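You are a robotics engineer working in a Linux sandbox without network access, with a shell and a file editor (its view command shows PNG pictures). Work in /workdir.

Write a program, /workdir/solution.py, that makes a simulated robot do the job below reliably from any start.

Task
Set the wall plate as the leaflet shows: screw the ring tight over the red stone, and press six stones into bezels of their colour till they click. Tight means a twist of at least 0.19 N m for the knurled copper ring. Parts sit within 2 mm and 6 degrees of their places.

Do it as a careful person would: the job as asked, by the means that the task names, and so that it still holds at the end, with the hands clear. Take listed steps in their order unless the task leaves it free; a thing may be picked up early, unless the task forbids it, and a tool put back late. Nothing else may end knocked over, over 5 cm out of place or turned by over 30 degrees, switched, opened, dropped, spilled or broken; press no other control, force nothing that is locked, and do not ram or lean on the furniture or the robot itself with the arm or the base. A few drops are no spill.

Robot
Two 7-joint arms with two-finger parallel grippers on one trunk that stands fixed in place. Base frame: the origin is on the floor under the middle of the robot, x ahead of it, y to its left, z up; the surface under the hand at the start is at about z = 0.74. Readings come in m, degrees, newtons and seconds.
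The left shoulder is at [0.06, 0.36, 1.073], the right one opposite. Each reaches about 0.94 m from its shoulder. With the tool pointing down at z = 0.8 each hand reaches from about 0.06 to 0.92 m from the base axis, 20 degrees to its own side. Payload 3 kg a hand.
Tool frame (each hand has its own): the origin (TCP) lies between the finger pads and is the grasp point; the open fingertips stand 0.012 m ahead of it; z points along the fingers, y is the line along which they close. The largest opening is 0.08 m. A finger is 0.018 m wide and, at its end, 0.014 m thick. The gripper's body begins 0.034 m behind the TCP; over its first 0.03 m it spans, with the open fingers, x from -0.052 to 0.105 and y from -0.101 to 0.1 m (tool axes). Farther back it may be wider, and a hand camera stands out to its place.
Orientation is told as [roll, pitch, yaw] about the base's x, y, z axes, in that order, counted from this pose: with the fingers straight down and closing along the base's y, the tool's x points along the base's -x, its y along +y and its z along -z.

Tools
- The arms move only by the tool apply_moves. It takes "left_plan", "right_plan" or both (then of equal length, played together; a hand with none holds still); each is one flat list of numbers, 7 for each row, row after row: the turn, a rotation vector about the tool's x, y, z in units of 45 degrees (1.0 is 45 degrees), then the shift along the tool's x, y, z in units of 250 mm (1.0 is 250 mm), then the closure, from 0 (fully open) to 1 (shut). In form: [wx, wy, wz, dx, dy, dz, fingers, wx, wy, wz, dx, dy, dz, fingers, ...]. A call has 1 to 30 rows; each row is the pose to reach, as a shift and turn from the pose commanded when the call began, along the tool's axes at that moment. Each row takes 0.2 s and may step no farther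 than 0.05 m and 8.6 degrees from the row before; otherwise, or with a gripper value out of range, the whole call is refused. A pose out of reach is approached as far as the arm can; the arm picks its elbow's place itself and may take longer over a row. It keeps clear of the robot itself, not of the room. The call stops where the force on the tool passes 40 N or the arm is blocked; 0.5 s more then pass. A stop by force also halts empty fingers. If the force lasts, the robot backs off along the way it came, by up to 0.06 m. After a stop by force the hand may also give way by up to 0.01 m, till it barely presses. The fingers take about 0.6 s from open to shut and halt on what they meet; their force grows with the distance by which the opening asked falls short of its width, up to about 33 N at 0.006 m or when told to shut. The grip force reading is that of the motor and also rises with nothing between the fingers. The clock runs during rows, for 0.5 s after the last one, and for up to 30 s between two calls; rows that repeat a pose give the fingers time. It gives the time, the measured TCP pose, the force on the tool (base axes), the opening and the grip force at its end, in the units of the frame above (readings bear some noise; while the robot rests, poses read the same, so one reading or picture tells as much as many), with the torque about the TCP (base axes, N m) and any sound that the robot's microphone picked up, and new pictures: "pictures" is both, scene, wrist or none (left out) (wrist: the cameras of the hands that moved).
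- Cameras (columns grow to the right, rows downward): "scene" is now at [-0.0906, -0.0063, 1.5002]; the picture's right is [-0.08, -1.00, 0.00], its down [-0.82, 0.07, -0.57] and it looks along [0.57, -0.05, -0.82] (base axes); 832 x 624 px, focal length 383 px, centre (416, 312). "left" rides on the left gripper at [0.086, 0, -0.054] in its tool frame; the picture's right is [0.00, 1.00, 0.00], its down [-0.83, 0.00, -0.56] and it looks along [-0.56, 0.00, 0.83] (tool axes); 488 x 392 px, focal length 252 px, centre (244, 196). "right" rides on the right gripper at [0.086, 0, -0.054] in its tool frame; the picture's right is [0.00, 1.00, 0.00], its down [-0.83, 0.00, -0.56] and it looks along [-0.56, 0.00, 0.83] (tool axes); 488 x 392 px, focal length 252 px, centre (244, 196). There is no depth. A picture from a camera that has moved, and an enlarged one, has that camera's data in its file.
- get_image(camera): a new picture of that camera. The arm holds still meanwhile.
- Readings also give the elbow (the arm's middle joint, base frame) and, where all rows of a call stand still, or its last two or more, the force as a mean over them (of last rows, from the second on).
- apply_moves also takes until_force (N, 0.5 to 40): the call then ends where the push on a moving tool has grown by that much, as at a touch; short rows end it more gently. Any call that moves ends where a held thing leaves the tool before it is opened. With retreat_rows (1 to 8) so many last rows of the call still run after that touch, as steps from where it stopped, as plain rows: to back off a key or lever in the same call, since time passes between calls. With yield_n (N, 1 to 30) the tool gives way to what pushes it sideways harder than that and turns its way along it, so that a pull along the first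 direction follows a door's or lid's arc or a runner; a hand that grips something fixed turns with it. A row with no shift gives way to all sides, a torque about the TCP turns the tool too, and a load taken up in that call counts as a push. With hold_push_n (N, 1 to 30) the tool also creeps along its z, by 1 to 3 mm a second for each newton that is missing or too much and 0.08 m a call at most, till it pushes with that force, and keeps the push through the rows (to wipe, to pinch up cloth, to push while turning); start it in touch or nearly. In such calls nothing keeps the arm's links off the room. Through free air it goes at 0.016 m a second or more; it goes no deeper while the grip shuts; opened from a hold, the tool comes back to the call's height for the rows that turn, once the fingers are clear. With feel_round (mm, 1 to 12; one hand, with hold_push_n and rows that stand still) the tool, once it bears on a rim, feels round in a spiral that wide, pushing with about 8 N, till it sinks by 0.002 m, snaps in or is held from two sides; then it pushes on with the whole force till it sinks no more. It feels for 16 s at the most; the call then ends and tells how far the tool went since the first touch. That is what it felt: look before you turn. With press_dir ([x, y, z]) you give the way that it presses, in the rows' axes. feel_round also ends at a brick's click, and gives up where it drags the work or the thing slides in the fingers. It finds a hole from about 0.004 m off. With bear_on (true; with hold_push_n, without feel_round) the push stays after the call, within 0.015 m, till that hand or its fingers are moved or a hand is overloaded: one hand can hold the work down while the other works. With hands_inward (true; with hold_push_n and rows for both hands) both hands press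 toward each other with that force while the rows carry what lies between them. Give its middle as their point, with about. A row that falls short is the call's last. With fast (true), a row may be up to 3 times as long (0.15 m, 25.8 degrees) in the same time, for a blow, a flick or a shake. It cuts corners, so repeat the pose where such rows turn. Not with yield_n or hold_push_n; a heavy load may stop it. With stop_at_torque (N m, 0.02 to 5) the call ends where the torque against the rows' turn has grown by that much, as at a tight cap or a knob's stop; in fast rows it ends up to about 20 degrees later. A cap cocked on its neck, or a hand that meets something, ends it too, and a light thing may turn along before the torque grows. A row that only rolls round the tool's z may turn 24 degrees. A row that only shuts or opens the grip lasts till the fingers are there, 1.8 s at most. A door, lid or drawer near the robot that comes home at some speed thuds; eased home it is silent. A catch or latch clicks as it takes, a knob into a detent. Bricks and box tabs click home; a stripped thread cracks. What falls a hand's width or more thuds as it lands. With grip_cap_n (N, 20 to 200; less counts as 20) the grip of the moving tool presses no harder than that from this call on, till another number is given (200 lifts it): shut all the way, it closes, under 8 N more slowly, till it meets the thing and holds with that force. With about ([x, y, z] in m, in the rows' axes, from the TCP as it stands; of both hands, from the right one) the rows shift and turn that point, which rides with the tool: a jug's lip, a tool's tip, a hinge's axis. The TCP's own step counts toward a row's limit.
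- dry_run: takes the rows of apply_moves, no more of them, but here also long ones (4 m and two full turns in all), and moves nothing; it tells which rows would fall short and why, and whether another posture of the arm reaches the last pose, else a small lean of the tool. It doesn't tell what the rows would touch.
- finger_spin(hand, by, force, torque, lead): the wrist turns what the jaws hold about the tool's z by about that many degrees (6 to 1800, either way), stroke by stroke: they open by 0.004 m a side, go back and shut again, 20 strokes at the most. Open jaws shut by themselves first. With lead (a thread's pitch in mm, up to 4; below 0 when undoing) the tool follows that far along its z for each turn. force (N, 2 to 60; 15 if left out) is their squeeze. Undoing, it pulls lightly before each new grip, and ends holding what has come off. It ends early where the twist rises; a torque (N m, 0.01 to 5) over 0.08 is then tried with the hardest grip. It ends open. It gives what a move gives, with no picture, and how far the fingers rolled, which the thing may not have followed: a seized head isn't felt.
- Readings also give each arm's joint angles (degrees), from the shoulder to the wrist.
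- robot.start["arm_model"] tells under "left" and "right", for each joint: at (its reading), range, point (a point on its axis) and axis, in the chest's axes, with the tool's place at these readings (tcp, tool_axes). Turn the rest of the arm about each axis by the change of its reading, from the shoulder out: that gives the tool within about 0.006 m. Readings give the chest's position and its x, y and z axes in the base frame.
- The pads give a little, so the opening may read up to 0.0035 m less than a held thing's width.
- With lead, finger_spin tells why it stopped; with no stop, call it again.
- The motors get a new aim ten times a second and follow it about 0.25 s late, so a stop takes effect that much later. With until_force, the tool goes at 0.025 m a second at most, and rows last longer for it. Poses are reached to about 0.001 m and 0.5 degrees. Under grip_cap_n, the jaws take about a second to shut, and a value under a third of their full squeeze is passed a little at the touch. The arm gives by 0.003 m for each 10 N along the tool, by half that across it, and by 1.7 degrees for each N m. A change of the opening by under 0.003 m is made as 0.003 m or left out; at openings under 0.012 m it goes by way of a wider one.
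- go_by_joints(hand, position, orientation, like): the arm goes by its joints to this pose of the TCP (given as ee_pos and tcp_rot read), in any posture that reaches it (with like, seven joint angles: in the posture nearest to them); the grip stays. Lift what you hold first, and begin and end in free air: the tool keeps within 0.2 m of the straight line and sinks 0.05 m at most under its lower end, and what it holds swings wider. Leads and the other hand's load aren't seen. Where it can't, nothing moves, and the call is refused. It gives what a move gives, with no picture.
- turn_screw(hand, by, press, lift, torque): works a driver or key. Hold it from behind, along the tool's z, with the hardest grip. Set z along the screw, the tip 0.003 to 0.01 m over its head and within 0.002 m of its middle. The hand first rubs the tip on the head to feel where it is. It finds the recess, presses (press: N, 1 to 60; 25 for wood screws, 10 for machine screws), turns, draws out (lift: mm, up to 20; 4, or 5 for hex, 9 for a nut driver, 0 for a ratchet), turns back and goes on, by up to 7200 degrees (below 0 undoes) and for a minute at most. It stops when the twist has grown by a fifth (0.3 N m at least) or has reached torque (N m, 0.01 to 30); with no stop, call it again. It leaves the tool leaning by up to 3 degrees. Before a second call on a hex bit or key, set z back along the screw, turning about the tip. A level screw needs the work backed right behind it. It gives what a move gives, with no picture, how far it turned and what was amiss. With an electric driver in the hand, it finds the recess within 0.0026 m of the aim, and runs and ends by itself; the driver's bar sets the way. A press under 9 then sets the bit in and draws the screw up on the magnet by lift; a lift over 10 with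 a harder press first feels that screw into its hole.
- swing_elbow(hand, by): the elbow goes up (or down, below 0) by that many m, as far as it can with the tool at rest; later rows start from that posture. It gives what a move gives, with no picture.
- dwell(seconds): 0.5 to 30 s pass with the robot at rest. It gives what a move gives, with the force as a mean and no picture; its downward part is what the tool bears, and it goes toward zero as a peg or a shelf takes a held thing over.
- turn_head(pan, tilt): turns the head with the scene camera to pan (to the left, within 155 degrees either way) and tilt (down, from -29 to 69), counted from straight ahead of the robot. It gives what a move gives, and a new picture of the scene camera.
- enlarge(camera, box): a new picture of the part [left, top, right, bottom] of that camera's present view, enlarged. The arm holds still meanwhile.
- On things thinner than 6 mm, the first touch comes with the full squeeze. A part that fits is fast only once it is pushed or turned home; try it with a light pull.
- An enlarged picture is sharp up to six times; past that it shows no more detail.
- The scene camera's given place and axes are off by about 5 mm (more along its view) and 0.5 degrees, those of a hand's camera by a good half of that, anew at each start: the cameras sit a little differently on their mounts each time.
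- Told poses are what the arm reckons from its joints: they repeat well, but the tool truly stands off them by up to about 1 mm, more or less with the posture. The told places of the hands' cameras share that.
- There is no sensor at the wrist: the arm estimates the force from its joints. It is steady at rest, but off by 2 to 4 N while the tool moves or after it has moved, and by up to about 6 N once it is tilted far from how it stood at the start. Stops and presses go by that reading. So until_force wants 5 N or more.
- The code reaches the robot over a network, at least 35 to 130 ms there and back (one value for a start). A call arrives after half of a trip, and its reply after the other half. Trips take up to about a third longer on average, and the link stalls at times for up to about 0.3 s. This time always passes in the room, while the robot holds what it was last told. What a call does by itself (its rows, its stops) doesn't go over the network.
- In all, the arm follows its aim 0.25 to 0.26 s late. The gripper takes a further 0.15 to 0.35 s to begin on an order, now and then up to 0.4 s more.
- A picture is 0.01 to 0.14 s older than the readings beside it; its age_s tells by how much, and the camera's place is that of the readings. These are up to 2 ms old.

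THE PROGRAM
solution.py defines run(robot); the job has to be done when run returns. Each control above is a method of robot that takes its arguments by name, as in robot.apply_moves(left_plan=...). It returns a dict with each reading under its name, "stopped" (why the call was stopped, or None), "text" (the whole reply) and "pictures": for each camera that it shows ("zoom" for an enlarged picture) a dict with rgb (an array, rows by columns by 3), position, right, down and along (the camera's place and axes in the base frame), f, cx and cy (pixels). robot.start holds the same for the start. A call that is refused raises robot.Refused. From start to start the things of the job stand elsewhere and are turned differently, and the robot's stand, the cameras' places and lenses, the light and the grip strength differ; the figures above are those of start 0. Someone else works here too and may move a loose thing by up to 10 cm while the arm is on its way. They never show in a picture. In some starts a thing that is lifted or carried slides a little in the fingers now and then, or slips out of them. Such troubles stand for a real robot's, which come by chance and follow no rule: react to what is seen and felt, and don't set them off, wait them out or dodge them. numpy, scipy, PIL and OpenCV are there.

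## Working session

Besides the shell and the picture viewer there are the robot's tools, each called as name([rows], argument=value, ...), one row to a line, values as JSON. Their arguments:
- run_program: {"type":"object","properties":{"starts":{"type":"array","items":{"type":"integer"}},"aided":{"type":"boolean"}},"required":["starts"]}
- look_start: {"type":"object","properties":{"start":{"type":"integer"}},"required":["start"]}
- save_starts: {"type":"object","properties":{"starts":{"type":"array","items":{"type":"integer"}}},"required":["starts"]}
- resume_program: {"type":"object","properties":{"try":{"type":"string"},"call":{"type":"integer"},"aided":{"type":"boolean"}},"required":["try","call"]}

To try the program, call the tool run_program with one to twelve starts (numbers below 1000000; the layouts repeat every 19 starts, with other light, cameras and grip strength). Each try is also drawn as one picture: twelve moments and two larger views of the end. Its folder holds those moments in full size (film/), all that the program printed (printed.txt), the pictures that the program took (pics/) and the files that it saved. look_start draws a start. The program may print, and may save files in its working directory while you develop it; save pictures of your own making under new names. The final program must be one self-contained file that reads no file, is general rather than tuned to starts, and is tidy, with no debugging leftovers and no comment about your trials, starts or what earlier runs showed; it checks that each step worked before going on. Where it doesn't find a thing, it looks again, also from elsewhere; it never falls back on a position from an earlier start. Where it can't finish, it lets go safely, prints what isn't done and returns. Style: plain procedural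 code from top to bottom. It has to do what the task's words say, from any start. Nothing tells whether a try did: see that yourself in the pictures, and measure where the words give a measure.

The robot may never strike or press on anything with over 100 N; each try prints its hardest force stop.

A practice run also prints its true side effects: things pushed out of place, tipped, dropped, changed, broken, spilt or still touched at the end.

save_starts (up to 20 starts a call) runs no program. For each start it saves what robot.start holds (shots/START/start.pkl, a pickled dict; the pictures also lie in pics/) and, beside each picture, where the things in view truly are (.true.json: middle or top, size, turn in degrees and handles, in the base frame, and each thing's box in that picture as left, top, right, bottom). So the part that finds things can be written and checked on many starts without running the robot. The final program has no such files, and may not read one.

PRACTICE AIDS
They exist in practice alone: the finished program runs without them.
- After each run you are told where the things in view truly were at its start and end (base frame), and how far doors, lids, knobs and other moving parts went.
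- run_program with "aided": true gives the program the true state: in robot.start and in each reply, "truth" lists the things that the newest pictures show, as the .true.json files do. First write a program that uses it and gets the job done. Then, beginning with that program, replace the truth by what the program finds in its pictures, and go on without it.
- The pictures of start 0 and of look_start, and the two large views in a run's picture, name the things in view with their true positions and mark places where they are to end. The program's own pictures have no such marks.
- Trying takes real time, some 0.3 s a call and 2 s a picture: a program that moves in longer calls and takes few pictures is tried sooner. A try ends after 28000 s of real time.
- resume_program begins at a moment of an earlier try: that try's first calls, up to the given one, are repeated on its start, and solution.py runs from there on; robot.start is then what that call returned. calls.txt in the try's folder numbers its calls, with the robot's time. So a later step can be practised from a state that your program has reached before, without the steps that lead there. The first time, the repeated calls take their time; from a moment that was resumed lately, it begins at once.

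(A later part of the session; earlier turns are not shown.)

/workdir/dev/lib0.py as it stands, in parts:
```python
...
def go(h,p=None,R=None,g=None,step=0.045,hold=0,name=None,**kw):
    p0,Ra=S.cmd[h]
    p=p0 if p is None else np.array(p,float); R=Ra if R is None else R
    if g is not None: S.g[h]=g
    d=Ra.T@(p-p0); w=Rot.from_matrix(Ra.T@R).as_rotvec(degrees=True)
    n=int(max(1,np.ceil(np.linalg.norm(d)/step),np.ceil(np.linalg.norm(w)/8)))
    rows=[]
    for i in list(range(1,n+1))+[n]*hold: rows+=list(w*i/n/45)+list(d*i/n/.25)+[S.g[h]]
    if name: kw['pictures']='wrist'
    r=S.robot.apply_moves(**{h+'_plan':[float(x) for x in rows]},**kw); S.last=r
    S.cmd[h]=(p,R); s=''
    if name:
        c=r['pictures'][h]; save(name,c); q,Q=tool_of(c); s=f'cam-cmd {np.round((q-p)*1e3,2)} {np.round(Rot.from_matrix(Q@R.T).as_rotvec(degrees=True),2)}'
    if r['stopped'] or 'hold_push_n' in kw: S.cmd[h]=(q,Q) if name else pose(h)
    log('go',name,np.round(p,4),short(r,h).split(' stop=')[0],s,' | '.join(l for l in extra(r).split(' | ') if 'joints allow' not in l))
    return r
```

run_program(starts=[4,5,12,13,14,15,16,17,18], aided=true)

```text
start 4: the program ran to its end; ended at 358 s after 287 calls; force stops 0; side effects: none; picture: runs/015_start4/film.png
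truly, at the start (base frame, m): engraved wall plate middle [0.5, -0.141, 0.748], turned -87.0 degrees; large red stone middle [0.362, -0.062, 0.752], turned -3.0 degrees; teal stone middle [0.273, -0.008, 0.749], turned -90.0 degrees; blue stone middle [0.355, -0.219, 0.749], turned -177.0 degrees; green stone middle [0.267, -0.265, 0.749], turned -57.0 degrees; teal stone middle [0.318, -0.29, 0.749], turned 11.0 degrees; blue stone middle [0.435, 0.08, 0.749], turned 95.0 degrees; green stone middle [0.561, -0.267, 0.749], turned 108.0 degrees; knurled copper ring middle [0.342, -0.156, 0.746], turned -21.0 degrees; wall plate leaflet middle [0.76, -0.082, 0.873], turned -87.0 degrees; polish flask middle [0.625, -0.417, 0.787], turned -90.0 degrees; white stone middle [0.555, 0.015, 0.749], turned -90.0 degrees; round brass pill case middle [0.61, 0.14, 0.749], turned -90.0 degrees; rouge stick middle [0.625, -0.497, 0.775], turned -90.0 degrees; yellow stone middle [0.485, -0.255, 0.749], turned -90.0 degrees; brown mailer right lid wing middle [0.542, 0.251, 0.741], turned to 0.0 degrees (shut 90.0, open 0.0)
truly, at the end (base frame, m): engraved wall plate middle [0.501, -0.141, 0.748], turned -87.0 degrees; large red stone middle [0.501, -0.141, 0.759], turned -3.0 degrees; teal stone middle [0.504, -0.193, 0.756], turned -145.0 degrees; blue stone middle [0.547, -0.164, 0.756], turned -107.0 degrees; green stone middle [0.544, -0.112, 0.756], turned -57.0 degrees; teal stone middle [0.498, -0.089, 0.756], turned 21.0 degrees; blue stone middle [0.454, -0.117, 0.756], turned 95.0 degrees; green stone middle [0.457, -0.169, 0.756], turned 87.0 degrees; knurled copper ring middle [0.501, -0.141, 0.753], turned -42.0 degrees; polishing caddy middle [0.42,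 -0.547, 0.758], turned -90.0 degrees; brown mailer left inner wall middle [0.38, 0.526, 0.741], turned to -0.0 degrees (shut 90.0, open 0.0); brown mailer left wall top middle [0.38, 0.493, 0.741], turned to -0.0 degrees (shut 90.0, open 0.0); brown mailer left front ear middle [0.299, 0.448, 0.741], turned to -0.0 degrees (shut 90.0, open 0.0); brown mailer left outer wall middle [0.38, 0.459, 0.741], turned to -0.0 degrees (shut 90.0, open 0.0); brown mailer left back ear middle [0.46, 0.448, 0.741], turned to 0.0 degrees (shut 90.0, open 0.0); brown mailer front wall middle [0.298, 0.345, 0.741], turned to 0.0 degrees (shut 90.0, open 0.0)
truly, parts that move: brown mailer right lid wing turns from 90 (shut) to 0 (open) degrees: 0 at the start, 0 to 0 on the way, 0 at the end; brown mailer right inner wall turns from 90 (shut) to 0 (open) degrees: -0 at the start, -0 to -0 on the way, -0 at the end; brown mailer right wall top turns from 90 (shut) to 0 (open) degrees: -0 at the start, -0 to -0 on the way, -0 at the end; brown mailer left inner wall turns from 90 (shut) to 0 (open) degrees: -0 at the start, -0 to -0 on the way, -0 at the end; brown mailer left wall top turns from 90 (shut) to 0 (open) degrees: -0 at the start, -0 to -0 on the way, -0 at the end; brown mailer left front ear turns from 90 (shut) to 0 (open) degrees: -0 at the start, -0 to -0 on the way, -0 at the end; brown mailer left outer wall turns from 90 (shut) to 0 (open) degrees: -0 at the start, -0 to -0 on the way, -0 at the end; brown mailer left back ear turns from 90 (shut) to 0 (open) degrees: 0 at the start, 0 to 0 on the way, 0 at the end
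Done.

start 5: the program ran to its end; ended at 331 s after 278 calls; force stops 0; side effects: none; picture: runs/015_start5/film.png
truly, at the start (base frame, m): engraved wall plate middle [0.46, 0.028, 0.748], turned -113.0 degrees; large red stone middle [0.284, 0.049, 0.752], turned -10.0 degrees; teal stone middle [0.443, 0.176, 0.749], turned 114.0 degrees; blue stone middle [0.331, -0.133, 0.749], turned -152.0 degrees; green stone middle [0.604, -0.127, 0.749], turned 8.0 degrees; teal stone middle [0.326, -0.025, 0.749], turned 121.0 degrees; blue stone middle [0.386, 0.179, 0.749], turned -62.0 degrees; green stone middle [0.593, 0.067, 0.749], turned -4.0 degrees; knurled copper ring middle [0.287, 0.16, 0.746], turned 32.0 degrees; yellow stone middle [0.485, -0.105, 0.749], turned -90.0 degrees; polish flask middle [0.625, -0.267, 0.787], turned -90.0 degrees; wall plate leaflet middle [0.738, 0.037, 0.873], turned -87.0 degrees; round brass pill case middle [0.61, 0.29, 0.749], turned -90.0 degrees; brown mailer right back ear middle [0.46, 0.393, 0.741], turned to 0.0 degrees (shut 90.0, open 0.0); brown mailer right lid wing middle [0.542, 0.401, 0.741], turned to 0.0 degrees (shut 90.0, open 0.0); brown mailer right inner wall middle [0.38, 0.314, 0.741], turned to -0.0 degrees (shut 90.0, open 0.0)
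truly, at the end (base frame, m): engraved wall plate middle [0.46, 0.028, 0.748], turned -113.0 degrees; large red stone middle [0.46, 0.028, 0.759], turned -11.0 degrees; teal stone middle [0.48, 0.076, 0.756], turned 149.0 degrees; blue stone middle [0.491, -0.014, 0.756], turned -82.0 degrees; green stone middle [0.408, 0.021, 0.756], turned -22.0 degrees; teal stone middle [0.44, -0.02, 0.756], turned 155.0 degrees; blue stone middle [0.428, 0.069, 0.756], turned -52.0 degrees; green stone middle [0.511, 0.034, 0.756], turned 6.0 degrees; knurled copper ring middle [0.46, 0.028, 0.753], turned 29.0 degrees; brown mailer front wall middle [0.298, 0.495, 0.741], turned to 0.0 degrees (shut 90.0, open 0.0); brown mailer left outer wall middle [0.38, 0.609, 0.741], turned to -0.0 degrees (shut 90.0, open 0.0); brown mailer middle [0.38, 0.495, 0.741], turned -90.0 degrees; brown mailer left wall top middle [0.38, 0.643, 0.741], turned to -0.0 degrees (shut 90.0, open 0.0); brown mailer left inner wall middle [0.38, 0.676, 0.741], turned to -0.0 degrees (shut 90.0, open 0.0); polishing caddy middle [0.42, -0.397, 0.758], turned -90.0 degrees; brown mailer left back ear middle [0.46, 0.598, 0.741], turned to 0.0 degrees (shut 90.0, open 0.0)
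truly, parts that move: brown mailer right back ear turns from 90 (shut) to 0 (open) degrees: 0 at the start, 0 to 0 on the way, 0 at the end; brown mailer right lid wing turns from 90 (shut) to 0 (open) degrees: 0 at the start, 0 to 0 on the way, 0 at the end; brown mailer right inner wall turns from 90 (shut) to 0 (open) degrees: -0 at the start, -0 to -0 on the way, -0 at the end; brown mailer right wall top turns from 90 (shut) to 0 (open) degrees: -0 at the start, -0 to -0 on the way, -0 at the end; brown mailer left front ear turns from 90 (shut) to 0 (open) degrees: -0 at the start, -0 to -0 on the way, -0 at the end; brown mailer front wall turns from 90 (shut) to 0 (open) degrees: 0 at the start, 0 to 0 on the way, 0 at the end; brown mailer left outer wall turns from 90 (shut) to 0 (open) degrees: -0 at the start, -0 to -0 on the way, -0 at the end; brown mailer left wall top turns from 90 (shut) to 0 (open) degrees: -0 at the start, -0 to -0 on the way, -0 at the end
Trouble: the blue part has moved.
Done.

start 12: the program ran to its end; ended at 351 s after 284 calls; force stops 0; side effects: none; picture: runs/015_start12/film.png
truly, at the start (base frame, m): engraved wall plate middle [0.527, -0.115, 0.748], turned -93.0 degrees; large red stone middle [0.296, -0.164, 0.752], turned 122.0 degrees; teal stone middle [0.317, -0.032, 0.749], turned 85.0 degrees; blue stone middle [0.414, -0.119, 0.749], turned -135.0 degrees; green stone middle [0.345, 0.06, 0.749], turned 2.0 degrees; teal stone middle [0.392, 0.012, 0.749], turned 77.0 degrees; blue stone middle [0.39, -0.22, 0.749], turned -10.0 degrees; green stone middle [0.367, -0.17, 0.749], turned -67.0 degrees; knurled copper ring middle [0.322, -0.277, 0.746], turned -77.0 degrees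; brown mailer right inner wall middle [0.43, 0.164, 0.741], turned to -0.0 degrees (shut 90.0, open 0.0); white stone middle [0.605, 0.015, 0.749], turned -90.0 degrees; polish flask middle [0.675, -0.417, 0.787], turned -90.0 degrees; brown mailer right wall top middle [0.43, 0.197, 0.741], turned to -0.0 degrees (shut 90.0, open 0.0); yellow stone middle [0.535, -0.255, 0.749], turned -90.0 degrees; brown mailer right outer wall middle [0.43, 0.231, 0.741], turned to -0.0 degrees (shut 90.0, open 0.0); rouge stick middle [0.675, -0.497, 0.775], turned -90.0 degrees
truly, at the end (base frame, m): engraved wall plate middle [0.527, -0.114, 0.748], turned -93.0 degrees; large red stone middle [0.527, -0.114, 0.759], turned 132.0 degrees; teal stone middle [0.525, -0.166, 0.756], turned 140.0 degrees; blue stone middle [0.483, -0.086, 0.756], turned -135.0 degrees; green stone middle [0.481, -0.138, 0.756], turned -18.0 degrees; teal stone middle [0.53, -0.062, 0.756], turned 132.0 degrees; blue stone middle [0.571, -0.143, 0.756], turned 71.0 degrees; green stone middle [0.573, -0.091, 0.756], turned -58.0 degrees; knurled copper ring middle [0.527, -0.114, 0.753], turned -47.0 degrees; brown mailer left inner wall middle [0.43, 0.526, 0.741], turned to -0.0 degrees (shut 90.0, open 0.0); brown mailer left front ear middle [0.349, 0.447, 0.741], turned to -0.0 degrees (shut 90.0, open 0.0); brown mailer left wall top middle [0.43, 0.493, 0.741], turned to -0.0 degrees (shut 90.0, open 0.0); polishing caddy middle [0.47, -0.547, 0.758], turned -90.0 degrees; brown mailer left outer wall middle [0.43, 0.459, 0.741], turned to -0.0 degrees (shut 90.0, open 0.0); brown mailer front wall middle [0.348, 0.345, 0.741], turned to 0.0 degrees (shut 90.0, open 0.0); brown mailer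 left back ear middle [0.511, 0.447, 0.741], turned to 0.0 degrees (shut 90.0, open 0.0)
truly, parts that move: brown mailer right inner wall turns from 90 (shut) to 0 (open) degrees: -0 at the start, -0 to -0 on the way, -0 at the end; brown mailer right wall top turns from 90 (shut) to 0 (open) degrees: -0 at the start, -0 to -0 on the way, -0 at the end; brown mailer right outer wall turns from 90 (shut) to 0 (open) degrees: -0 at the start, -0 to -0 on the way, -0 at the end; brown mailer left inner wall turns from 90 (shut) to 0 (open) degrees: -0 at the start, -0 to -0 on the way, -0 at the end; brown mailer left front ear turns from 90 (shut) to 0 (open) degrees: -0 at the start, -0 to -0 on the way, -0 at the end; brown mailer left wall top turns from 90 (shut) to 0 (open) degrees: -0 at the start, -0 to -0 on the way, -0 at the end; brown mailer left outer wall turns from 90 (shut) to 0 (open) degrees: -0 at the start, -0 to -0 on the way, -0 at the end; brown mailer front wall turns from 90 (shut) to 0 (open) degrees: 0 at the start, 0 to 0 on the way, 0 at the end
Done.

start 13: the program ran to its end; ended at 327 s after 273 calls; force stops 0; side effects: none; picture: runs/015_start13/film.png
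truly, at the start (base frame, m): engraved wall plate middle [0.521, -0.017, 0.748], turned 76.0 degrees; large red stone middle [0.365, -0.068, 0.752], turned -89.0 degrees; teal stone middle [0.364, 0.158, 0.749], turned -131.0 degrees; blue stone middle [0.599, -0.194, 0.749], turned 49.0 degrees; green stone middle [0.427, 0.127, 0.749], turned 9.0 degrees; teal stone middle [0.386, -0.136, 0.749], turned 34.0 degrees; blue stone middle [0.469, 0.185, 0.749], turned -172.0 degrees; green stone middle [0.354, 0.01, 0.749], turned 14.0 degrees; knurled copper ring middle [0.315, -0.162, 0.746], turned 134.0 degrees; yellow stone middle [0.535, -0.155, 0.749], turned -90.0 degrees; polish flask middle [0.675, -0.317, 0.787], turned -90.0 degrees; wall plate leaflet middle [0.804, 0.03, 0.873], turned -89.0 degrees; brown mailer right inner wall middle [0.43, 0.264, 0.741], turned to -0.0 degrees (shut 90.0, open 0.0); brown mailer right wall top middle [0.43, 0.297, 0.741], turned to -0.0 degrees (shut 90.0, open 0.0); brown mailer right back ear middle [0.511, 0.343, 0.741], turned to 0.0 degrees (shut 90.0, open 0.0); brown mailer right outer wall middle [0.43, 0.331, 0.741], turned to -0.0 degrees (shut 90.0, open 0.0)
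truly, at the end (base frame, m): engraved wall plate middle [0.526, -0.016, 0.748], turned 75.0 degrees; large red stone middle [0.526, -0.016, 0.759], turned -70.0 degrees; teal stone middle [0.539, 0.034, 0.756], turned -119.0 degrees; blue stone middle [0.562, -0.053, 0.756], turned 108.0 degrees; green stone middle [0.475, -0.03, 0.756], turned 28.0 degrees; teal stone middle [0.512, -0.066, 0.756], turned 154.0 degrees; blue stone middle [0.489, 0.021, 0.756], turned 178.0 degrees; green stone middle [0.576, -0.003, 0.756], turned 34.0 degrees; knurled copper ring middle [0.526, -0.016, 0.753], turned 94.0 degrees; brown mailer left front ear middle [0.349, 0.547, 0.741], turned to -0.0 degrees (shut 90.0, open 0.0); brown mailer left outer wall middle [0.43, 0.559, 0.741], turned to -0.0 degrees (shut 90.0, open 0.0); brown mailer left wall top middle [0.43, 0.593, 0.741], turned to -0.0 degrees (shut 90.0, open 0.0); brown mailer front wall middle [0.348, 0.445, 0.741], turned to 0.0 degrees (shut 90.0, open 0.0); brown mailer left inner wall middle [0.43, 0.626, 0.741], turned to -0.0 degrees (shut 90.0, open 0.0); polishing caddy middle [0.47, -0.447, 0.758], turned -90.0 degrees; brown mailer middle [0.43, 0.445, 0.741], turned -90.0 degrees
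truly, parts that move: brown mailer right inner wall turns from 90 (shut) to 0 (open) degrees: -0 at the start, -0 to -0 on the way, -0 at the end; brown mailer right wall top turns from 90 (shut) to 0 (open) degrees: -0 at the start, -0 to -0 on the way, -0 at the end; brown mailer right back ear turns from 90 (shut) to 0 (open) degrees: 0 at the start, 0 to 0 on the way, 0 at the end; brown mailer right outer wall turns from 90 (shut) to 0 (open) degrees: -0 at the start, -0 to -0 on the way, -0 at the end; brown mailer left front ear turns from 90 (shut) to 0 (open) degrees: -0 at the start, -0 to -0 on the way, -0 at the end; brown mailer left outer wall turns from 90 (shut) to 0 (open) degrees: -0 at the start, -0 to -0 on the way, -0 at the end; brown mailer left wall top turns from 90 (shut) to 0 (open) degrees: -0 at the start, -0 to -0 on the way, -0 at the end; brown mailer front wall turns from 90 (shut) to 0 (open) degrees: 0 at the start, 0 to 0 on the way, 0 at the end
Done.

start 14: the program ran to its end; ended at 364 s after 304 calls; force stops 0; side effects: none; picture: runs/015_start14/film.png
truly, at the start (base frame, m): engraved wall plate middle [0.497, 0.004, 0.748], turned -92.0 degrees; large red stone middle [0.375, 0.15, 0.752], turned 174.0 degrees; teal stone middle [0.467, 0.143, 0.749], turned 96.0 degrees; blue stone middle [0.335, 0.099, 0.749], turned -152.0 degrees; green stone middle [0.28, 0.087, 0.749], turned -153.0 degrees; teal stone middle [0.31, -0.176, 0.749], turned -124.0 degrees; blue stone middle [0.453, -0.111, 0.749], turned 30.0 degrees; green stone middle [0.379, -0.038, 0.749], turned 112.0 degrees; knurled copper ring middle [0.289, -0.117, 0.746], turned 134.0 degrees; polish flask middle [0.625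, -0.317, 0.787], turned -90.0 degrees; rouge stick middle [0.625, -0.397, 0.775], turned -90.0 degrees; white stone middle [0.555, 0.115, 0.749], turned -90.0 degrees; yellow stone middle [0.485, -0.155, 0.749], turned -90.0 degrees; round brass pill case middle [0.61, 0.24, 0.749], turned -90.0 degrees; brown mailer right inner wall middle [0.38, 0.264, 0.741], turned to -0.0 degrees (shut 90.0, open 0.0); brown mailer right back ear middle [0.46, 0.343, 0.741], turned to 0.0 degrees (shut 90.0, open 0.0)
truly, at the end (base frame, m): engraved wall plate middle [0.498, 0.006, 0.748], turned -92.0 degrees; large red stone middle [0.498, 0.006, 0.759], turned 110.0 degrees; teal stone middle [0.5, 0.058, 0.756], turned -130.0 degrees; blue stone middle [0.542, -0.022, 0.756], turned -152.0 degrees; green stone middle [0.544, 0.03, 0.756], turned -152.0 degrees; teal stone middle [0.496, -0.046, 0.756], turned -49.0 degrees; blue stone middle [0.454, 0.034, 0.756], turned 100.0 degrees; green stone middle [0.452, -0.018, 0.756], turned 111.0 degrees; knurled copper ring middle [0.498, 0.006, 0.753], turned 126.0 degrees; brown mailer left outer wall middle [0.38, 0.559, 0.741], turned to -0.0 degrees (shut 90.0, open 0.0); brown mailer left wall top middle [0.38, 0.593, 0.741], turned to -0.0 degrees (shut 90.0, open 0.0); brown mailer left inner wall middle [0.38, 0.626, 0.741], turned to -0.0 degrees (shut 90.0, open 0.0); polishing caddy middle [0.42, -0.447, 0.758], turned -90.0 degrees; brown mailer front wall middle [0.298, 0.445, 0.741], turned to 0.0 degrees (shut 90.0, open 0.0); brown mailer middle [0.38, 0.445, 0.741], turned -90.0 degrees; brown mailer left back ear middle [0.46, 0.548, 0.741], turned to 0.0 degrees (shut 90.0, open 0.0)
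truly, parts that move: brown mailer right inner wall turns from 90 (shut) to 0 (open) degrees: -0 at the start, -0 to -0 on the way, -0 at the end; brown mailer right back ear turns from 90 (shut) to 0 (open) degrees: 0 at the start, 0 to 0 on the way, 0 at the end; brown mailer right wall top turns from 90 (shut) to 0 (open) degrees: -0 at the start, -0 to -0 on the way, -0 at the end; brown mailer left front ear turns from 90 (shut) to 0 (open) degrees: -0 at the start, -0 to -0 on the way, -0 at the end; brown mailer left outer wall turns from 90 (shut) to 0 (open) degrees: -0 at the start, -0 to -0 on the way, -0 at the end; brown mailer left wall top turns from 90 (shut) to 0 (open) degrees: -0 at the start, -0 to -0 on the way, -0 at the end; brown mailer left inner wall turns from 90 (shut) to 0 (open) degrees: -0 at the start, -0 to -0 on the way, -0 at the end; brown mailer front wall turns from 90 (shut) to 0 (open) degrees: 0 at the start, 0 to 0 on the way, 0 at the end
Trouble: the red part slid between the fingers.
Done.

start 15: the program ran to its end; ended at 344 s after 278 calls; force stops 0; side effects: none; picture: runs/015_start15/film.png
truly, at the start (base frame, m): engraved wall plate middle [0.471, 0.054, 0.748], turned -1.0 degrees; large red stone middle [0.304, 0.16, 0.752], turned 179.0 degrees; teal stone middle [0.38, 0.17, 0.749], turned -21.0 degrees; blue stone middle [0.441, -0.074, 0.749], turned 16.0 degrees; green stone middle [0.284, 0.093, 0.749], turned -81.0 degrees; teal stone middle [0.357, -0.129, 0.749], turned -33.0 degrees; blue stone middle [0.59, -0.041, 0.749], turned -79.0 degrees; green stone middle [0.4, -0.131, 0.749], turned 16.0 degrees; knurled copper ring middle [0.277, -0.072, 0.746], turned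 -34.0 degrees; polish flask middle [0.625, -0.267, 0.787], turned -90.0 degrees; wall plate leaflet middle [0.746, 0.026, 0.873], turned -90.0 degrees; yellow stone middle [0.485, -0.105, 0.749], turned -90.0 degrees; white stone middle [0.555, 0.165, 0.749], turned -90.0 degrees; rouge stick middle [0.625, -0.347, 0.775], turned -90.0 degrees; brown mailer right inner wall middle [0.38, 0.314, 0.741], turned to -0.0 degrees (shut 90.0, open 0.0); round brass pill case middle [0.61, 0.29, 0.749], turned -90.0 degrees
truly, at the end (base frame, m): engraved wall plate middle [0.462, 0.11, 0.748], turned 1.0 degrees; large red stone middle [0.462, 0.11, 0.759], turned -161.0 degrees; teal stone middle [0.41, 0.109, 0.756], turned 9.0 degrees; blue stone middle [0.487, 0.155, 0.756], turned 110.0 degrees; green stone middle [0.435, 0.155, 0.756], turned -105.0 degrees; teal stone middle [0.514, 0.11, 0.756], turned -23.0 degrees; blue stone middle [0.436, 0.064, 0.756], turned -54.0 degrees; green stone middle [0.488, 0.065, 0.756], turned 71.0 degrees; knurled copper ring middle [0.462, 0.11, 0.753], turned -53.0 degrees; brown mailer left front ear middle [0.299, 0.598, 0.741], turned to -0.0 degrees (shut 90.0, open 0.0); brown mailer front wall middle [0.298, 0.495, 0.741], turned to 0.0 degrees (shut 90.0, open 0.0); brown mailer left outer wall middle [0.38, 0.609, 0.741], turned to -0.0 degrees (shut 90.0, open 0.0); brown mailer middle [0.38, 0.495, 0.741], turned -90.0 degrees; brown mailer left wall top middle [0.38, 0.643, 0.741], turned to -0.0 degrees (shut 90.0, open 0.0); brown mailer left inner wall middle [0.38, 0.676, 0.741], turned to -0.0 degrees (shut 90.0, open 0.0); polishing caddy middle [0.42, -0.397, 0.758], turned -90.0 degrees
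truly, parts that move: brown mailer right inner wall turns from 90 (shut) to 0 (open) degrees: -0 at the start, -0 to -0 on the way, -0 at the end; brown mailer left front ear turns from 90 (shut) to 0 (open) degrees: -0 at the start, -0 to -0 on the way, -0 at the end; brown mailer front wall turns from 90 (shut) to 0 (open) degrees: 0 at the start, 0 to 0 on the way, 0 at the end; brown mailer left outer wall turns from 90 (shut) to 0 (open) degrees: -0 at the start, -0 to -0 on the way, -0 at the end; brown mailer left wall top turns from 90 (shut) to 0 (open) degrees: -0 at the start, -0 to -0 on the way, -0 at the end; brown mailer left inner wall turns from 90 (shut) to 0 (open) degrees: -0 at the start, -0 to -0 on the way, -0 at the end; brown mailer right wall top turns from 90 (shut) to 0 (open) degrees: -0 at the start, -0 to -0 on the way, -0 at the end; brown mailer right back ear turns from 90 (shut) to 0 (open) degrees: 0 at the start, 0 to 0 on the way, 0 at the end
Done.

start 16: the program ran to its end; ended at 362 s after 285 calls; force stops 0; side effects: none; picture: runs/015_start16/film.png
truly, at the start (base frame, m): engraved wall plate middle [0.481, 0.001, 0.748], turned -93.0 degrees; large red stone middle [0.499, 0.117, 0.752], turned 101.0 degrees; teal stone middle [0.341, 0.123, 0.749], turned 66.0 degrees; blue stone middle [0.543, 0.173, 0.749], turned -168.0 degrees; green stone middle [0.373, -0.145, 0.749], turned -32.0 degrees; teal stone middle [0.293, 0.144, 0.749], turned -64.0 degrees; blue stone middle [0.383, 0.181, 0.749], turned 110.0 degrees; green stone middle [0.353, -0.051, 0.749], turned 153.0 degrees; knurled copper ring middle [0.334, 0.067, 0.746], turned 176.0 degrees; yellow stone middle [0.485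, -0.155, 0.749], turned -90.0 degrees; brown mailer right lid wing middle [0.542, 0.351, 0.741], turned to 0.0 degrees (shut 90.0, open 0.0); polish flask middle [0.625, -0.317, 0.787], turned -90.0 degrees; round brass pill case middle [0.61, 0.24, 0.749], turned -90.0 degrees; brown mailer right back ear middle [0.46, 0.343, 0.741], turned to 0.0 degrees (shut 90.0, open 0.0); brown mailer lid middle [0.542, 0.445, 0.741], turned to -0.0 degrees (shut 90.0, open 0.0); brown mailer right wall top middle [0.38, 0.297, 0.741], turned to -0.0 degrees (shut 90.0, open 0.0)
truly, at the end (base frame, m): engraved wall plate middle [0.482, 0.002, 0.748], turned -92.0 degrees; large red stone middle [0.482, 0.002, 0.759], turned 71.0 degrees; teal stone middle [0.48, -0.05, 0.756], turned 171.0 degrees; blue stone middle [0.526, -0.026, 0.756], turned -157.0 degrees; green stone middle [0.528, 0.026, 0.756], turned 48.0 degrees; teal stone middle [0.484, 0.054, 0.756], turned -99.0 degrees; blue stone middle [0.438, 0.03, 0.756], turned 130.0 degrees; green stone middle [0.436, -0.022, 0.756], turned 153.0 degrees; knurled copper ring middle [0.482, 0.002, 0.753], turned 129.0 degrees; brown mailer left outer wall middle [0.38, 0.559, 0.741], turned to -0.0 degrees (shut 90.0, open 0.0); brown mailer left wall top middle [0.38, 0.593, 0.741], turned to -0.0 degrees (shut 90.0, open 0.0); polishing caddy middle [0.42, -0.447, 0.758], turned -90.0 degrees; brown mailer left inner wall middle [0.38, 0.626, 0.741], turned to -0.0 degrees (shut 90.0, open 0.0); brown mailer front wall middle [0.298, 0.445, 0.741], turned to 0.0 degrees (shut 90.0, open 0.0); brown mailer middle [0.38, 0.445, 0.741], turned -90.0 degrees; brown mailer left back ear middle [0.46, 0.548, 0.741],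 turned to 0.0 degrees (shut 90.0, open 0.0)
truly, parts that move: brown mailer right lid wing turns from 90 (shut) to 0 (open) degrees: 0 at the start, 0 to 0 on the way, 0 at the end; brown mailer right back ear turns from 90 (shut) to 0 (open) degrees: 0 at the start, 0 to 0 on the way, 0 at the end; brown mailer lid turns from 90 (shut) to 0 (open) degrees: -0 at the start, -0 to -0 on the way, -0 at the end; brown mailer right wall top turns from 90 (shut) to 0 (open) degrees: -0 at the start, -0 to -0 on the way, -0 at the end; brown mailer right outer wall turns from 90 (shut) to 0 (open) degrees: -0 at the start, -0 to -0 on the way, -0 at the end; brown mailer right inner wall turns from 90 (shut) to 0 (open) degrees: -0 at the start, -0 to -0 on the way, -0 at the end; brown mailer left front ear turns from 90 (shut) to 0 (open) degrees: -0 at the start, -0 to -0 on the way, -0 at the end; brown mailer left outer wall turns from 90 (shut) to 0 (open) degrees: -0 at the start, -0 to -0 on the way, -0 at the end
Done.

start 17: the program ran to its end; ended at 345 s after 281 calls; force stops 0; side effects: none; picture: runs/015_start17/film.png
truly, at the start (base frame, m): engraved wall plate middle [0.494, -0.017, 0.748], turned -164.0 degrees; large red stone middle [0.437, 0.181, 0.752], turned 102.0 degrees; teal stone middle [0.347, 0.158, 0.749], turned 0.0 degrees; blue stone middle [0.342, -0.169, 0.749], turned -135.0 degrees; green stone middle [0.314, 0.11, 0.749], turned 41.0 degrees; teal stone middle [0.365, -0.01, 0.749], turned 49.0 degrees; blue stone middle [0.27, 0.133, 0.749], turned -1.0 degrees; green stone middle [0.486, 0.138, 0.749], turned 28.0 degrees; knurled copper ring middle [0.276, 0.198, 0.746], turned 3.0 degrees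; brown mailer right lid wing middle [0.543, 0.351, 0.741], turned to 0.0 degrees (shut 90.0, open 0.0); brown mailer right back ear middle [0.461, 0.343, 0.741], turned to 0.0 degrees (shut 90.0, open 0.0); brown mailer lid middle [0.542, 0.445, 0.741], turned to -0.0 degrees (shut 90.0, open 0.0); brown mailer back wall middle [0.462, 0.445, 0.741], turned to -0.0 degrees (shut 90.0, open 0.0); brown mailer tuck flap middle [0.619, 0.445, 0.741], turned to -0.0 degrees (shut 90.0, open 0.0); brown mailer right outer wall middle [0.38, 0.331, 0.741], turned to -0.0 degrees (shut 90.0, open 0.0); brown mailer middle [0.38, 0.445, 0.741], turned -90.0 degrees
truly, at the end (base frame, m): engraved wall plate middle [0.493, -0.017, 0.748], turned -164.0 degrees; large red stone middle [0.493, -0.017, 0.759], turned 102.0 degrees; teal stone middle [0.443, -0.032, 0.756], turned 29.0 degrees; blue stone middle [0.481, -0.068, 0.756], turned -19.0 degrees; green stone middle [0.456, 0.019, 0.756], turned 43.0 degrees; teal stone middle [0.543, -0.003, 0.756], turned 49.0 degrees; blue stone middle [0.506, 0.033, 0.756], turned 29.0 degrees; green stone middle [0.531, -0.053, 0.756], turned -33.0 degrees; knurled copper ring middle [0.493, -0.017, 0.753], turned -26.0 degrees; brown mailer left outer wall middle [0.38, 0.559, 0.741], turned to -0.0 degrees (shut 90.0, open 0.0); brown mailer left wall top middle [0.38, 0.593, 0.741], turned to -0.0 degrees (shut 90.0, open 0.0); brown mailer left inner wall middle [0.38, 0.626, 0.741], turned to -0.0 degrees (shut 90.0, open 0.0); polishing caddy middle [0.42, -0.447, 0.758], turned -90.0 degrees; brown mailer front wall middle [0.298, 0.445, 0.741], turned to 0.0 degrees (shut 90.0, open 0.0); brown mailer middle [0.38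, 0.445, 0.741], turned -90.0 degrees; brown mailer left back ear middle [0.461, 0.547, 0.741], turned to 0.0 degrees (shut 90.0, open 0.0)
truly, parts that move: brown mailer right lid wing turns from 90 (shut) to 0 (open) degrees: 0 at the start, 0 to 0 on the way, 0 at the end; brown mailer right back ear turns from 90 (shut) to 0 (open) degrees: 0 at the start, 0 to 0 on the way, 0 at the end; brown mailer lid turns from 90 (shut) to 0 (open) degrees: -0 at the start, -0 to -0 on the way, -0 at the end; brown mailer back wall turns from 90 (shut) to 0 (open) degrees: -0 at the start, -0 to -0 on the way, -0 at the end; brown mailer tuck flap turns from 90 (shut) to 0 (open) degrees: -0 at the start, -0 to -0 on the way, -0 at the end; brown mailer right outer wall turns from 90 (shut) to 0 (open) degrees: -0 at the start, -0 to -0 on the way, -0 at the end; brown mailer right wall top turns from 90 (shut) to 0 (open) degrees: -0 at the start, -0 to -0 on the way, -0 at the end; brown mailer left front ear turns from 90 (shut) to 0 (open) degrees: -0 at the start, -0 to -0 on the way, -0 at the end
Done.

start 18: the program ran to its end; ended at 366 s after 291 calls; force stops 1, the hardest at 40 N; side effects: none; picture: runs/015_start18/film.png
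truly, at the start (base frame, m): engraved wall plate middle [0.465, -0.088, 0.748], turned -99.0 degrees; large red stone middle [0.391, -0.224, 0.752], turned 154.0 degrees; teal stone middle [0.476, 0.037, 0.749], turned -128.0 degrees; blue stone middle [0.319, 0.015, 0.749], turned 6.0 degrees; green stone middle [0.347, -0.053, 0.749], turned -179.0 degrees; teal stone middle [0.407, 0.046, 0.749], turned 17.0 degrees; blue stone middle [0.34, -0.168, 0.749], turned -67.0 degrees; green stone middle [0.511, -0.249, 0.749], turned -25.0 degrees; knurled copper ring middle [0.413, 0.115, 0.746], turned 178.0 degrees; polish flask middle [0.625, -0.367, 0.787], turned -90.0 degrees; rouge stick middle [0.625, -0.447, 0.775], turned -90.0 degrees; yellow stone middle [0.485, -0.205, 0.749], turned -90.0 degrees; round brass pill case middle [0.61, 0.19, 0.749], turned -90.0 degrees; brown mailer right lid wing middle [0.542, 0.301, 0.741], turned to 0.0 degrees (shut 90.0, open 0.0); mailer leaflet middle [0.794, 0.435, 0.873], turned -90.0 degrees; brown mailer tuck flap middle [0.619, 0.395, 0.741], turned to -0.0 degrees (shut 90.0, open 0.0)
truly, at the end (base frame, m): engraved wall plate middle [0.465, -0.087, 0.748], turned -98.0 degrees; large red stone middle [0.465, -0.087, 0.759], turned -126.0 degrees; teal stone middle [0.457, -0.139, 0.756], turned -75.0 degrees; blue stone middle [0.424, -0.055, 0.756], turned 1.0 degrees; green stone middle [0.417, -0.106, 0.756], turned -179.0 degrees; teal stone middle [0.473, -0.036, 0.756], turned 63.0 degrees; blue stone middle [0.506, -0.119, 0.756], turned 3.0 degrees; green stone middle [0.513, -0.068, 0.756], turned 67.0 degrees; knurled copper ring middle [0.465, -0.087, 0.753], turned 160.0 degrees;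 polishing caddy middle [0.42, -0.497, 0.758], turned -90.0 degrees; brown mailer left inner wall middle [0.38, 0.576, 0.741], turned to -0.0 degrees (shut 90.0, open 0.0); brown mailer left wall top middle [0.38, 0.543, 0.741], turned to -0.0 degrees (shut 90.0, open 0.0); brown mailer left outer wall middle [0.38, 0.509, 0.741], turned to -0.0 degrees (shut 90.0, open 0.0); brown mailer left back ear middle [0.46, 0.498, 0.741], turned to 0.0 degrees (shut 90.0, open 0.0); brown mailer front wall middle [0.298, 0.395, 0.741], turned to 0.0 degrees (shut 90.0, open 0.0); brown mailer middle [0.38, 0.395, 0.741], turned -90.0 degrees
truly, parts that move: brown mailer right lid wing turns from 90 (shut) to 0 (open) degrees: 0 at the start, 0 to 0 on the way, 0 at the end; brown mailer tuck flap turns from 90 (shut) to 0 (open) degrees: -0 at the start, -0 to -0 on the way, -0 at the end; brown mailer right back ear turns from 90 (shut) to 0 (open) degrees: 0 at the start, 0 to 0 on the way, 0 at the end; brown mailer right wall top turns from 90 (shut) to 0 (open) degrees: -0 at the start, -0 to -0 on the way, -0 at the end; brown mailer right outer wall turns from 90 (shut) to 0 (open) degrees: -0 at the start, -0 to -0 on the way, -0 at the end; brown mailer left inner wall turns from 90 (shut) to 0 (open) degrees: -0 at the start, -0 to -0 on the way, -0 at the end; brown mailer left wall top turns from 90 (shut) to 0 (open) degrees: -0 at the start, -0 to -0 on the way, -0 at the end; brown mailer left front ear turns from 90 (shut) to 0 (open) degrees: -0 at the start, -0 to -0 on the way, -0 at the end
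Trouble: the green part slid between the fingers.
Done.
```

```bash
cd /workdir && python3 dev/sum.py '015_*' | cut -c1-260; grep "] plate" runs/015_start13/log.txt | awk '{print $1,$3,$4,$5}' | tr '\n' ';' | cut -c1-900; echo; grep swing runs/015_start4/log.txt | cut -c1-200
```

```text
== 015_start4 grip 42.6 left
   low 6.5 10.2 7.9 8.1 8.2 7.8 8.2 10.1 | pressed snap -0.6,snap -0.6,snap -0.8,snap -0.6,snap -1.6,snap -0.7 | ring  1099 [0.15 0.36 0.43] loose 0.01 0.7657
== 015_start5 grip 28.6 
   [173] AGAIN the blue part has moved 
   low 7.2 10.8 8.4 8.1 8.1 10.7 8.6 10.4 | pressed snap -0.4,snap -0.2,snap -0.4,snap -0.3,snap -0.6,snap -0.4 | ring  1097 [0.29 0.34 0.29] loose -0.02 0.7662
== 015_start12 grip 30.5 
   low 6.9 14.7 7.8 8.3 10.2 7.8 8.0 7.9 | pressed snap -0.7,snap -0.6,snap -0.5,snap -0.6,snap -0.7,snap -0.9 | ring  1106 [0.37 0.4  0.42] loose -0.07 0.7645
== 015_start13 grip 41.8 
   low 7.0 10.4 8.0 9.8 7.7 8.2 8.0 7.9 | pressed snap -0.6,snap -0.6,snap -0.6,snap -0.5,snap -0.5,snap -0.7 | ring  1119 [0.59 0.62 0.6 ] loose -0.02 0.7652
== 015_start14 grip 43.5 
   slide [-0.57, 0.28, 0.76] [40] in hand [0.49 0.23] 0.58 TRUE [0.497, 0.004, 0.771] d=[0.3, 0.7, 10.3] yaw 80.0 tilt 0 opening 0.0213
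   [40] AGAIN the red part slid between the fingers 
   low 7.0 15.1 8.6 8.3 7.9 8.1 10.1 8.2 | pressed snap -0.2,snap -0.2,snap -0.4,snap -0.1,snap -0.1,snap -0.1 | ring  1103 [0.55 0.68 0.31] loose -0.035 0.765
== 015_start15 grip 26.8 
   low 7.1 10.4 8.4 8.5 8.1 8.5 8.2 8.4 | pressed snap -0.3,snap -0.2,snap -0.3,snap -0.1,snap -0.1,snap 0.0 | ring  1149 [0.27 0.31 0.39] loose -0.1 0.7638
== 015_start16 grip 28.1 
   low 7.0 10.4 8.0 8.2 8.2 8.3 7.6 7.9 | pressed snap -0.6,snap -0.7,snap -0.7,snap -0.7,snap -0.9,snap -0.7 | ring  1140 [0.3  0.26 0.42] loose -0.095 0.7641
== 015_start17 grip 22.8 
   low 6.7 10.3 8.1 8.4 7.6 7.9 8.1 7.6 | pressed snap -0.5,snap -0.4,snap -0.6,snap -0.7,snap -0.6,snap -0.7 | ring  1145 [0.36 0.39 0.33] loose 0.2 0.764
== 015_start18 grip 43.7 
   slide [-0.42, 0.25, 0.86] [157] in hand [0.07 0.18] 0.82 TRUE [0.457, -0.138, 0.766] d=[-0.6, 0.7, 9.7] yaw -75.0 tilt 1 opening 0.0184
   slide [-1.06, 0.14, 0.82] [205] in hand [-0.34  0.3 ] 0.83 TRUE [0.507, -0.119, 0.765] d=[0.1, 0.9, 8.6] yaw 3.0 tilt 2 opening 0.0184
   [238]   . t=298.9 r n=5 p=[0.4164, -0.1071, 0.7783] r=[0.1,  old_push_n': 25} {'heard': 'snap'} stopped in row 3 (right hand): the force on the tool passed its limit at 40
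   slide [-0.36, 0.1, 0.76] [254] in hand [1.23 0.24] 0.57 TRUE [0.514, -0.067, 0.764] d=[-0.1, 0.9, 7.8] yaw 66.0 tilt 0 opening 0.018
   [254] AGAIN the green part slid between the fingers 
   low 6.8 10.5 7.7 8.6 8.6 11.3 8.0 8.1 | pressed snap -0.5,snap -0.5,snap -0.3,snap -0.5,snap 0.0,snap -0.4 | ring  1103 [0.3  0.25 0.26] loose 0.0 0.7652
[22] [0.5208, -0.0185, -104.2103];[26] [0.521, -0.0186, -104.1056];[38] [0.5207, -0.0187, -104.3208];[56] [0.5209, -0.0185, -104.2857];[63] [0.5206, -0.0183, -104.4225];[70] [0.522, -0.0186, -104.6964];[77] [0.5225, -0.019, -104.8327];[84] [0.5233, -0.0177, -104.7175];[91] [0.5238, -0.0188, -104.6568];[98] [0.5237, -0.0163, -104.4047];[105] [0.5245, -0.0172, -104.4498];[136] [0.5255, -0.0173, -105.1952];[160] [0.5258, -0.0176, -105.0271];[184] [0.5252, -0.0173, -105.0424];[208] [0.5249, -0.0178, -105.3638];[232] [0.5253, -0.0169, -105.3638];[256] [0.5255, -0.0176, -105.3638];

[3]   . t=6.4 l n=0 p=[0.3192, 0.5596, 1.0501] r=[-0.1, 0.1, 0.0] F=[-1.7, -0.4, 0.2] Tz=0.04 o=0.08 g=0.1 e=[-0.07, 0.31, 1.37] swing  
[6]   . t=10.8 r n=0 p=[0.32, -0.5593, 1.0501] r=[0.1, 0.0, 0.0] F=[0.9, -0.4, 0.0] Tz=-0.04 o=0.08 g=0.2 e=[-0.07, -0.3, 1.37] swing  
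[219]   . t=276.2 r n=0 p=[0.3202, -0.56, 1.0502] r=[0.0, 0.0, 0.0] F=[-0.4, -0.8, -0.3] Tz=-0.06 o=0.0 g=29.7 e=[-0.01, -0.23, 1.36] swing  
[258]   . t=325.7 l n=0 p=[0.3198, 0.5605, 1.0508] r=[-0.2, 0.0, -0.1] F=[-0.5, -0.6, 1.7] Tz=0.05 o=0.0 g=31.2 e=[-0.09, 0.33, 1.36] swing  
[286]   . t=358.0 r n=0 p=[0.32, -0.5595, 1.0505] r=[0.1, 0.1, 0.0] F=[-0.4, -0.6, -0.2] Tz=-0.04 o=0.0 g=28.8 e=[0.0, -0.22, 1.36] swing  
```

```bash
cd /workdir && for s in 15 17; do echo == $s; grep -E "\] (stroke|tight )" runs/015_start$s/log.txt | sed -E 's/TRUE \[[^]]*\] d=\[[^]]*\]//g' | cut -c1-120; n=$(grep -n "\] tight " runs/015_start$s/log.txt | cut -d: -f1); sed -n "$((n-24)),$((n))p" runs/015_start$s/log.txt | grep -E " \. t=" | sed -E "s/p=\[[0-9.]+, [-0-9.]+, /z=/; s/e=\[[^]]*\]//; s/F=\[[^]]*\]//; s/'hold_push_n'/hp/; s/'stop_at_torque'/st/" | cut -c1-170; done
```

```text
== 15
[67] stroke 0 0.0409  yaw -34.0 tilt 0  yaw 1.0 tilt 0
[74] stroke 160 0.0409  yaw 171.0 tilt 0  yaw 1.0 tilt 0
[81] stroke 320 0.0409  yaw 17.0 tilt 0  yaw 1.0 tilt 0
[88] stroke 479 0.0409  yaw -137.0 tilt 0  yaw 1.0 tilt 0
[95] stroke 640 0.0409  yaw 68.0 tilt 0  yaw 1.0 tilt 0
[102] stroke 800 0.0409  yaw -86.0 tilt 0  yaw 1.0 tilt 0
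[109] stroke 959 0.0409  yaw 120.0 tilt 0  yaw 1.0 tilt 0
[121] stroke 1119 0.0409  yaw -35.0 tilt 0  yaw 1.0 tilt 0
[129] tight 1149  yaw -53.0 tilt 0  yaw 1.0 tilt 0
[110]   . t=149.9 r n=10 z=0.7651] r=[-0.4, -0.3, 69.5]  Tz=-0.09 o=0.0409 g=25.7  {hp: 8, st: 0.24}  
[111]   . t=152.5 r n=10 z=0.7643] r=[0.0, -0.7, 40.0]  Tz=-0.24 o=0.0406 g=24.1  {hp: 8, st: 0.24}  
[112]   . t=155.8 r n=10 z=0.7642] r=[0.1, -0.4, 9.7]  Tz=-0.04 o=0.0406 g=25.4  {hp: 8, st: 0.24}  
[113]   . t=158.4 r n=10 z=0.7642] r=[0.3, -0.3, -20.2]  Tz=-0.22 o=0.0406 g=24.9  {hp: 8, st: 0.24}  
[114]   . t=162.2 r n=10 z=0.7641] r=[0.3, -0.1, -50.2]  Tz=-0.08 o=0.0406 g=24.9  {hp: 8, st: 0.24}  
[115]   . t=163.6 r n=4 z=0.7641] r=[0.4, 0.1, -59.8]  Tz=-0.08 o=0.0406 g=24.6  {hp: 8, st: 0.24}  
[116]   . t=165.3 r n=2 z=0.7641] r=[0.4, 0.1, -59.8]  Tz=-0.17 o=0.0488 g=0.0    
[117]   . t=166.3 r n=2 z=0.7666] r=[0.4, 0.1, -59.8]  Tz=-0.22 o=0.0488 g=0.1    
[118]   . t=168.3 r n=7 z=0.7661] r=[-0.2, -0.1, 100.1]  Tz=-0.09 o=0.0488 g=0.0    
[120]   . t=169.4 r n=2 z=0.7652] r=[-0.1, -0.1, 100.1]  Tz=-0.07 o=0.0488 g=0.0  {'until_force': 8}  
[121]   . t=171.2 r n=2 z=0.7653] r=[-0.1, -0.1, 100.0]  Tz=-0.08 o=0.0409 g=25.6    
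[122]   . t=175.7 r n=10 z=0.7639] r=[-0.3, -0.4, 74.9]  Tz=-0.34 o=0.0406 g=24.8  {hp: 8, st: 0.24}  stopped in row 10 (right hand): the torque grew by the amount asked;
[123]   . t=176.4 r n=1 z=0.7638] r=[-0.4, -0.5, 74.1]  Tz=0.17 o=0.0406 g=24.4  {hp: 10}  
[124]   . t=177.2 r n=1 z=0.7639] r=[-0.5, -0.6, 71.9]  Tz=0.21 o=0.0409 g=25.6  {hp: 10}  
[125]   . t=178.0 r n=1 z=0.7638] r=[-0.1, -0.6, 70.1]  Tz=0.29 o=0.0413 g=26.0  {hp: 10}  
[126]   . t=178.7 r n=1 z=0.7637] r=[-0.4, -0.6, 66.7]  Tz=0.0 o=0.0413 g=25.7  {hp: 10}  
[127]   . t=180.5 r n=2 z=0.7637] r=[-0.4, -0.7, 66.7]  Tz=-0.23 o=0.0502 g=0.1    
[128]   . t=181.5 r n=2 z=0.7999] r=[-0.3, -0.5, 66.2]  Tz=-0.1 o=0.0502 g=0.1    
== 17
[65] stroke 0 0.0408  yaw -7.0 tilt 0  yaw -164.0 tilt 0
[72] stroke 159 0.041  yaw -162.0 tilt 0  yaw -164.0 tilt 0
[79] stroke 319 0.0411  yaw 42.0 tilt 0  yaw -164.0 tilt 0
[86] stroke 479 0.0411  yaw -112.0 tilt 0  yaw -164.0 tilt 0
[93] stroke 639 0.0411  yaw 93.0 tilt 0  yaw -164.0 tilt 0
[100] stroke 799 0.0411  yaw -61.0 tilt 0  yaw -164.0 tilt 0
[112] stroke 959 0.0413  yaw 144.0 tilt 0  yaw -164.0 tilt 0
[124] stroke 1119 0.0411  yaw -9.0 tilt 0  yaw -164.0 tilt 0
[132] tight 1145  yaw -26.0 tilt 0  yaw -164.0 tilt 0
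[113]   . t=154.4 r n=10 z=0.7662] r=[-0.2, -0.5, 69.8]  Tz=0.09 o=0.0411 g=21.5  {hp: 8, st: 0.24}  
[114]   . t=157.7 r n=10 z=0.7659] r=[0.0, -0.5, 39.7]  Tz=0.22 o=0.0411 g=22.3  {hp: 8, st: 0.24}  
[115]   . t=160.3 r n=10 z=0.7656] r=[0.3, -0.5, 9.8]  Tz=0.22 o=0.041 g=21.9  {hp: 8, st: 0.24}  
[116]   . t=162.9 r n=10 z=0.7645] r=[0.4, -0.2, -20.4]  Tz=0.15 o=0.0406 g=21.1  {hp: 8, st: 0.24}  
[117]   . t=165.4 r n=10 z=0.7644] r=[0.4, -0.2, -50.1]  Tz=0.35 o=0.0406 g=20.9  {hp: 8, st: 0.24}  
[118]   . t=166.8 r n=4 z=0.7643] r=[0.3, 0.1, -59.9]  Tz=0.33 o=0.0406 g=20.7  {hp: 8, st: 0.24}  
[119]   . t=168.4 r n=2 z=0.7645] r=[0.3, 0.1, -60.0]  Tz=0.18 o=0.0486 g=0.2    
[120]   . t=169.3 r n=2 z=0.7671] r=[0.3, 0.1, -60.0]  Tz=0.01 o=0.0486 g=0.1    
[121]   . t=171.3 r n=7 z=0.7671] r=[-0.4, -0.2, 100.5]  Tz=0.19 o=0.0486 g=0.0    
[123]   . t=172.4 r n=2 z=0.766] r=[0.2, 0.1, 99.5]  Tz=0.27 o=0.0486 g=0.0  {'until_force': 8}  
[124]   . t=173.8 r n=2 z=0.7661] r=[0.2, 0.1, 99.4]  Tz=0.28 o=0.0411 g=22.5    
[125]   . t=176.5 r n=10 z=0.7644] r=[0.0, 0.1, 78.2]  Tz=0.01 o=0.0406 g=21.7  {hp: 8, st: 0.24}  stopped in row 8 (right hand): the torque grew by the amount asked; the
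[126]   . t=177.3 r n=1 z=0.7643] r=[-0.1, 0.1, 77.4]  Tz=0.56 o=0.0406 g=21.8  {hp: 10}  
[127]   . t=178.1 r n=1 z=0.7643] r=[-0.2, 0.0, 75.5]  Tz=0.59 o=0.0406 g=22.3  {hp: 10}  
[128]   . t=178.8 r n=1 z=0.764] r=[-0.3, 0.0, 73.4]  Tz=0.53 o=0.041 g=21.9  {hp: 10}  
[129]   . t=179.6 r n=1 z=0.7633] r=[-0.1, 0.0, 70.2]  Tz=0.35 o=0.0414 g=22.1  {hp: 10}  
[130]   . t=181.2 r n=2 z=0.7632] r=[-0.1, -0.1, 70.2]  Tz=0.1 o=0.0502 g=0.0    
[131]   . t=182.1 r n=2 z=0.7991] r=[-0.1, -0.1, 69.7]  Tz=0.24 o=0.0502 g=0.1    
```

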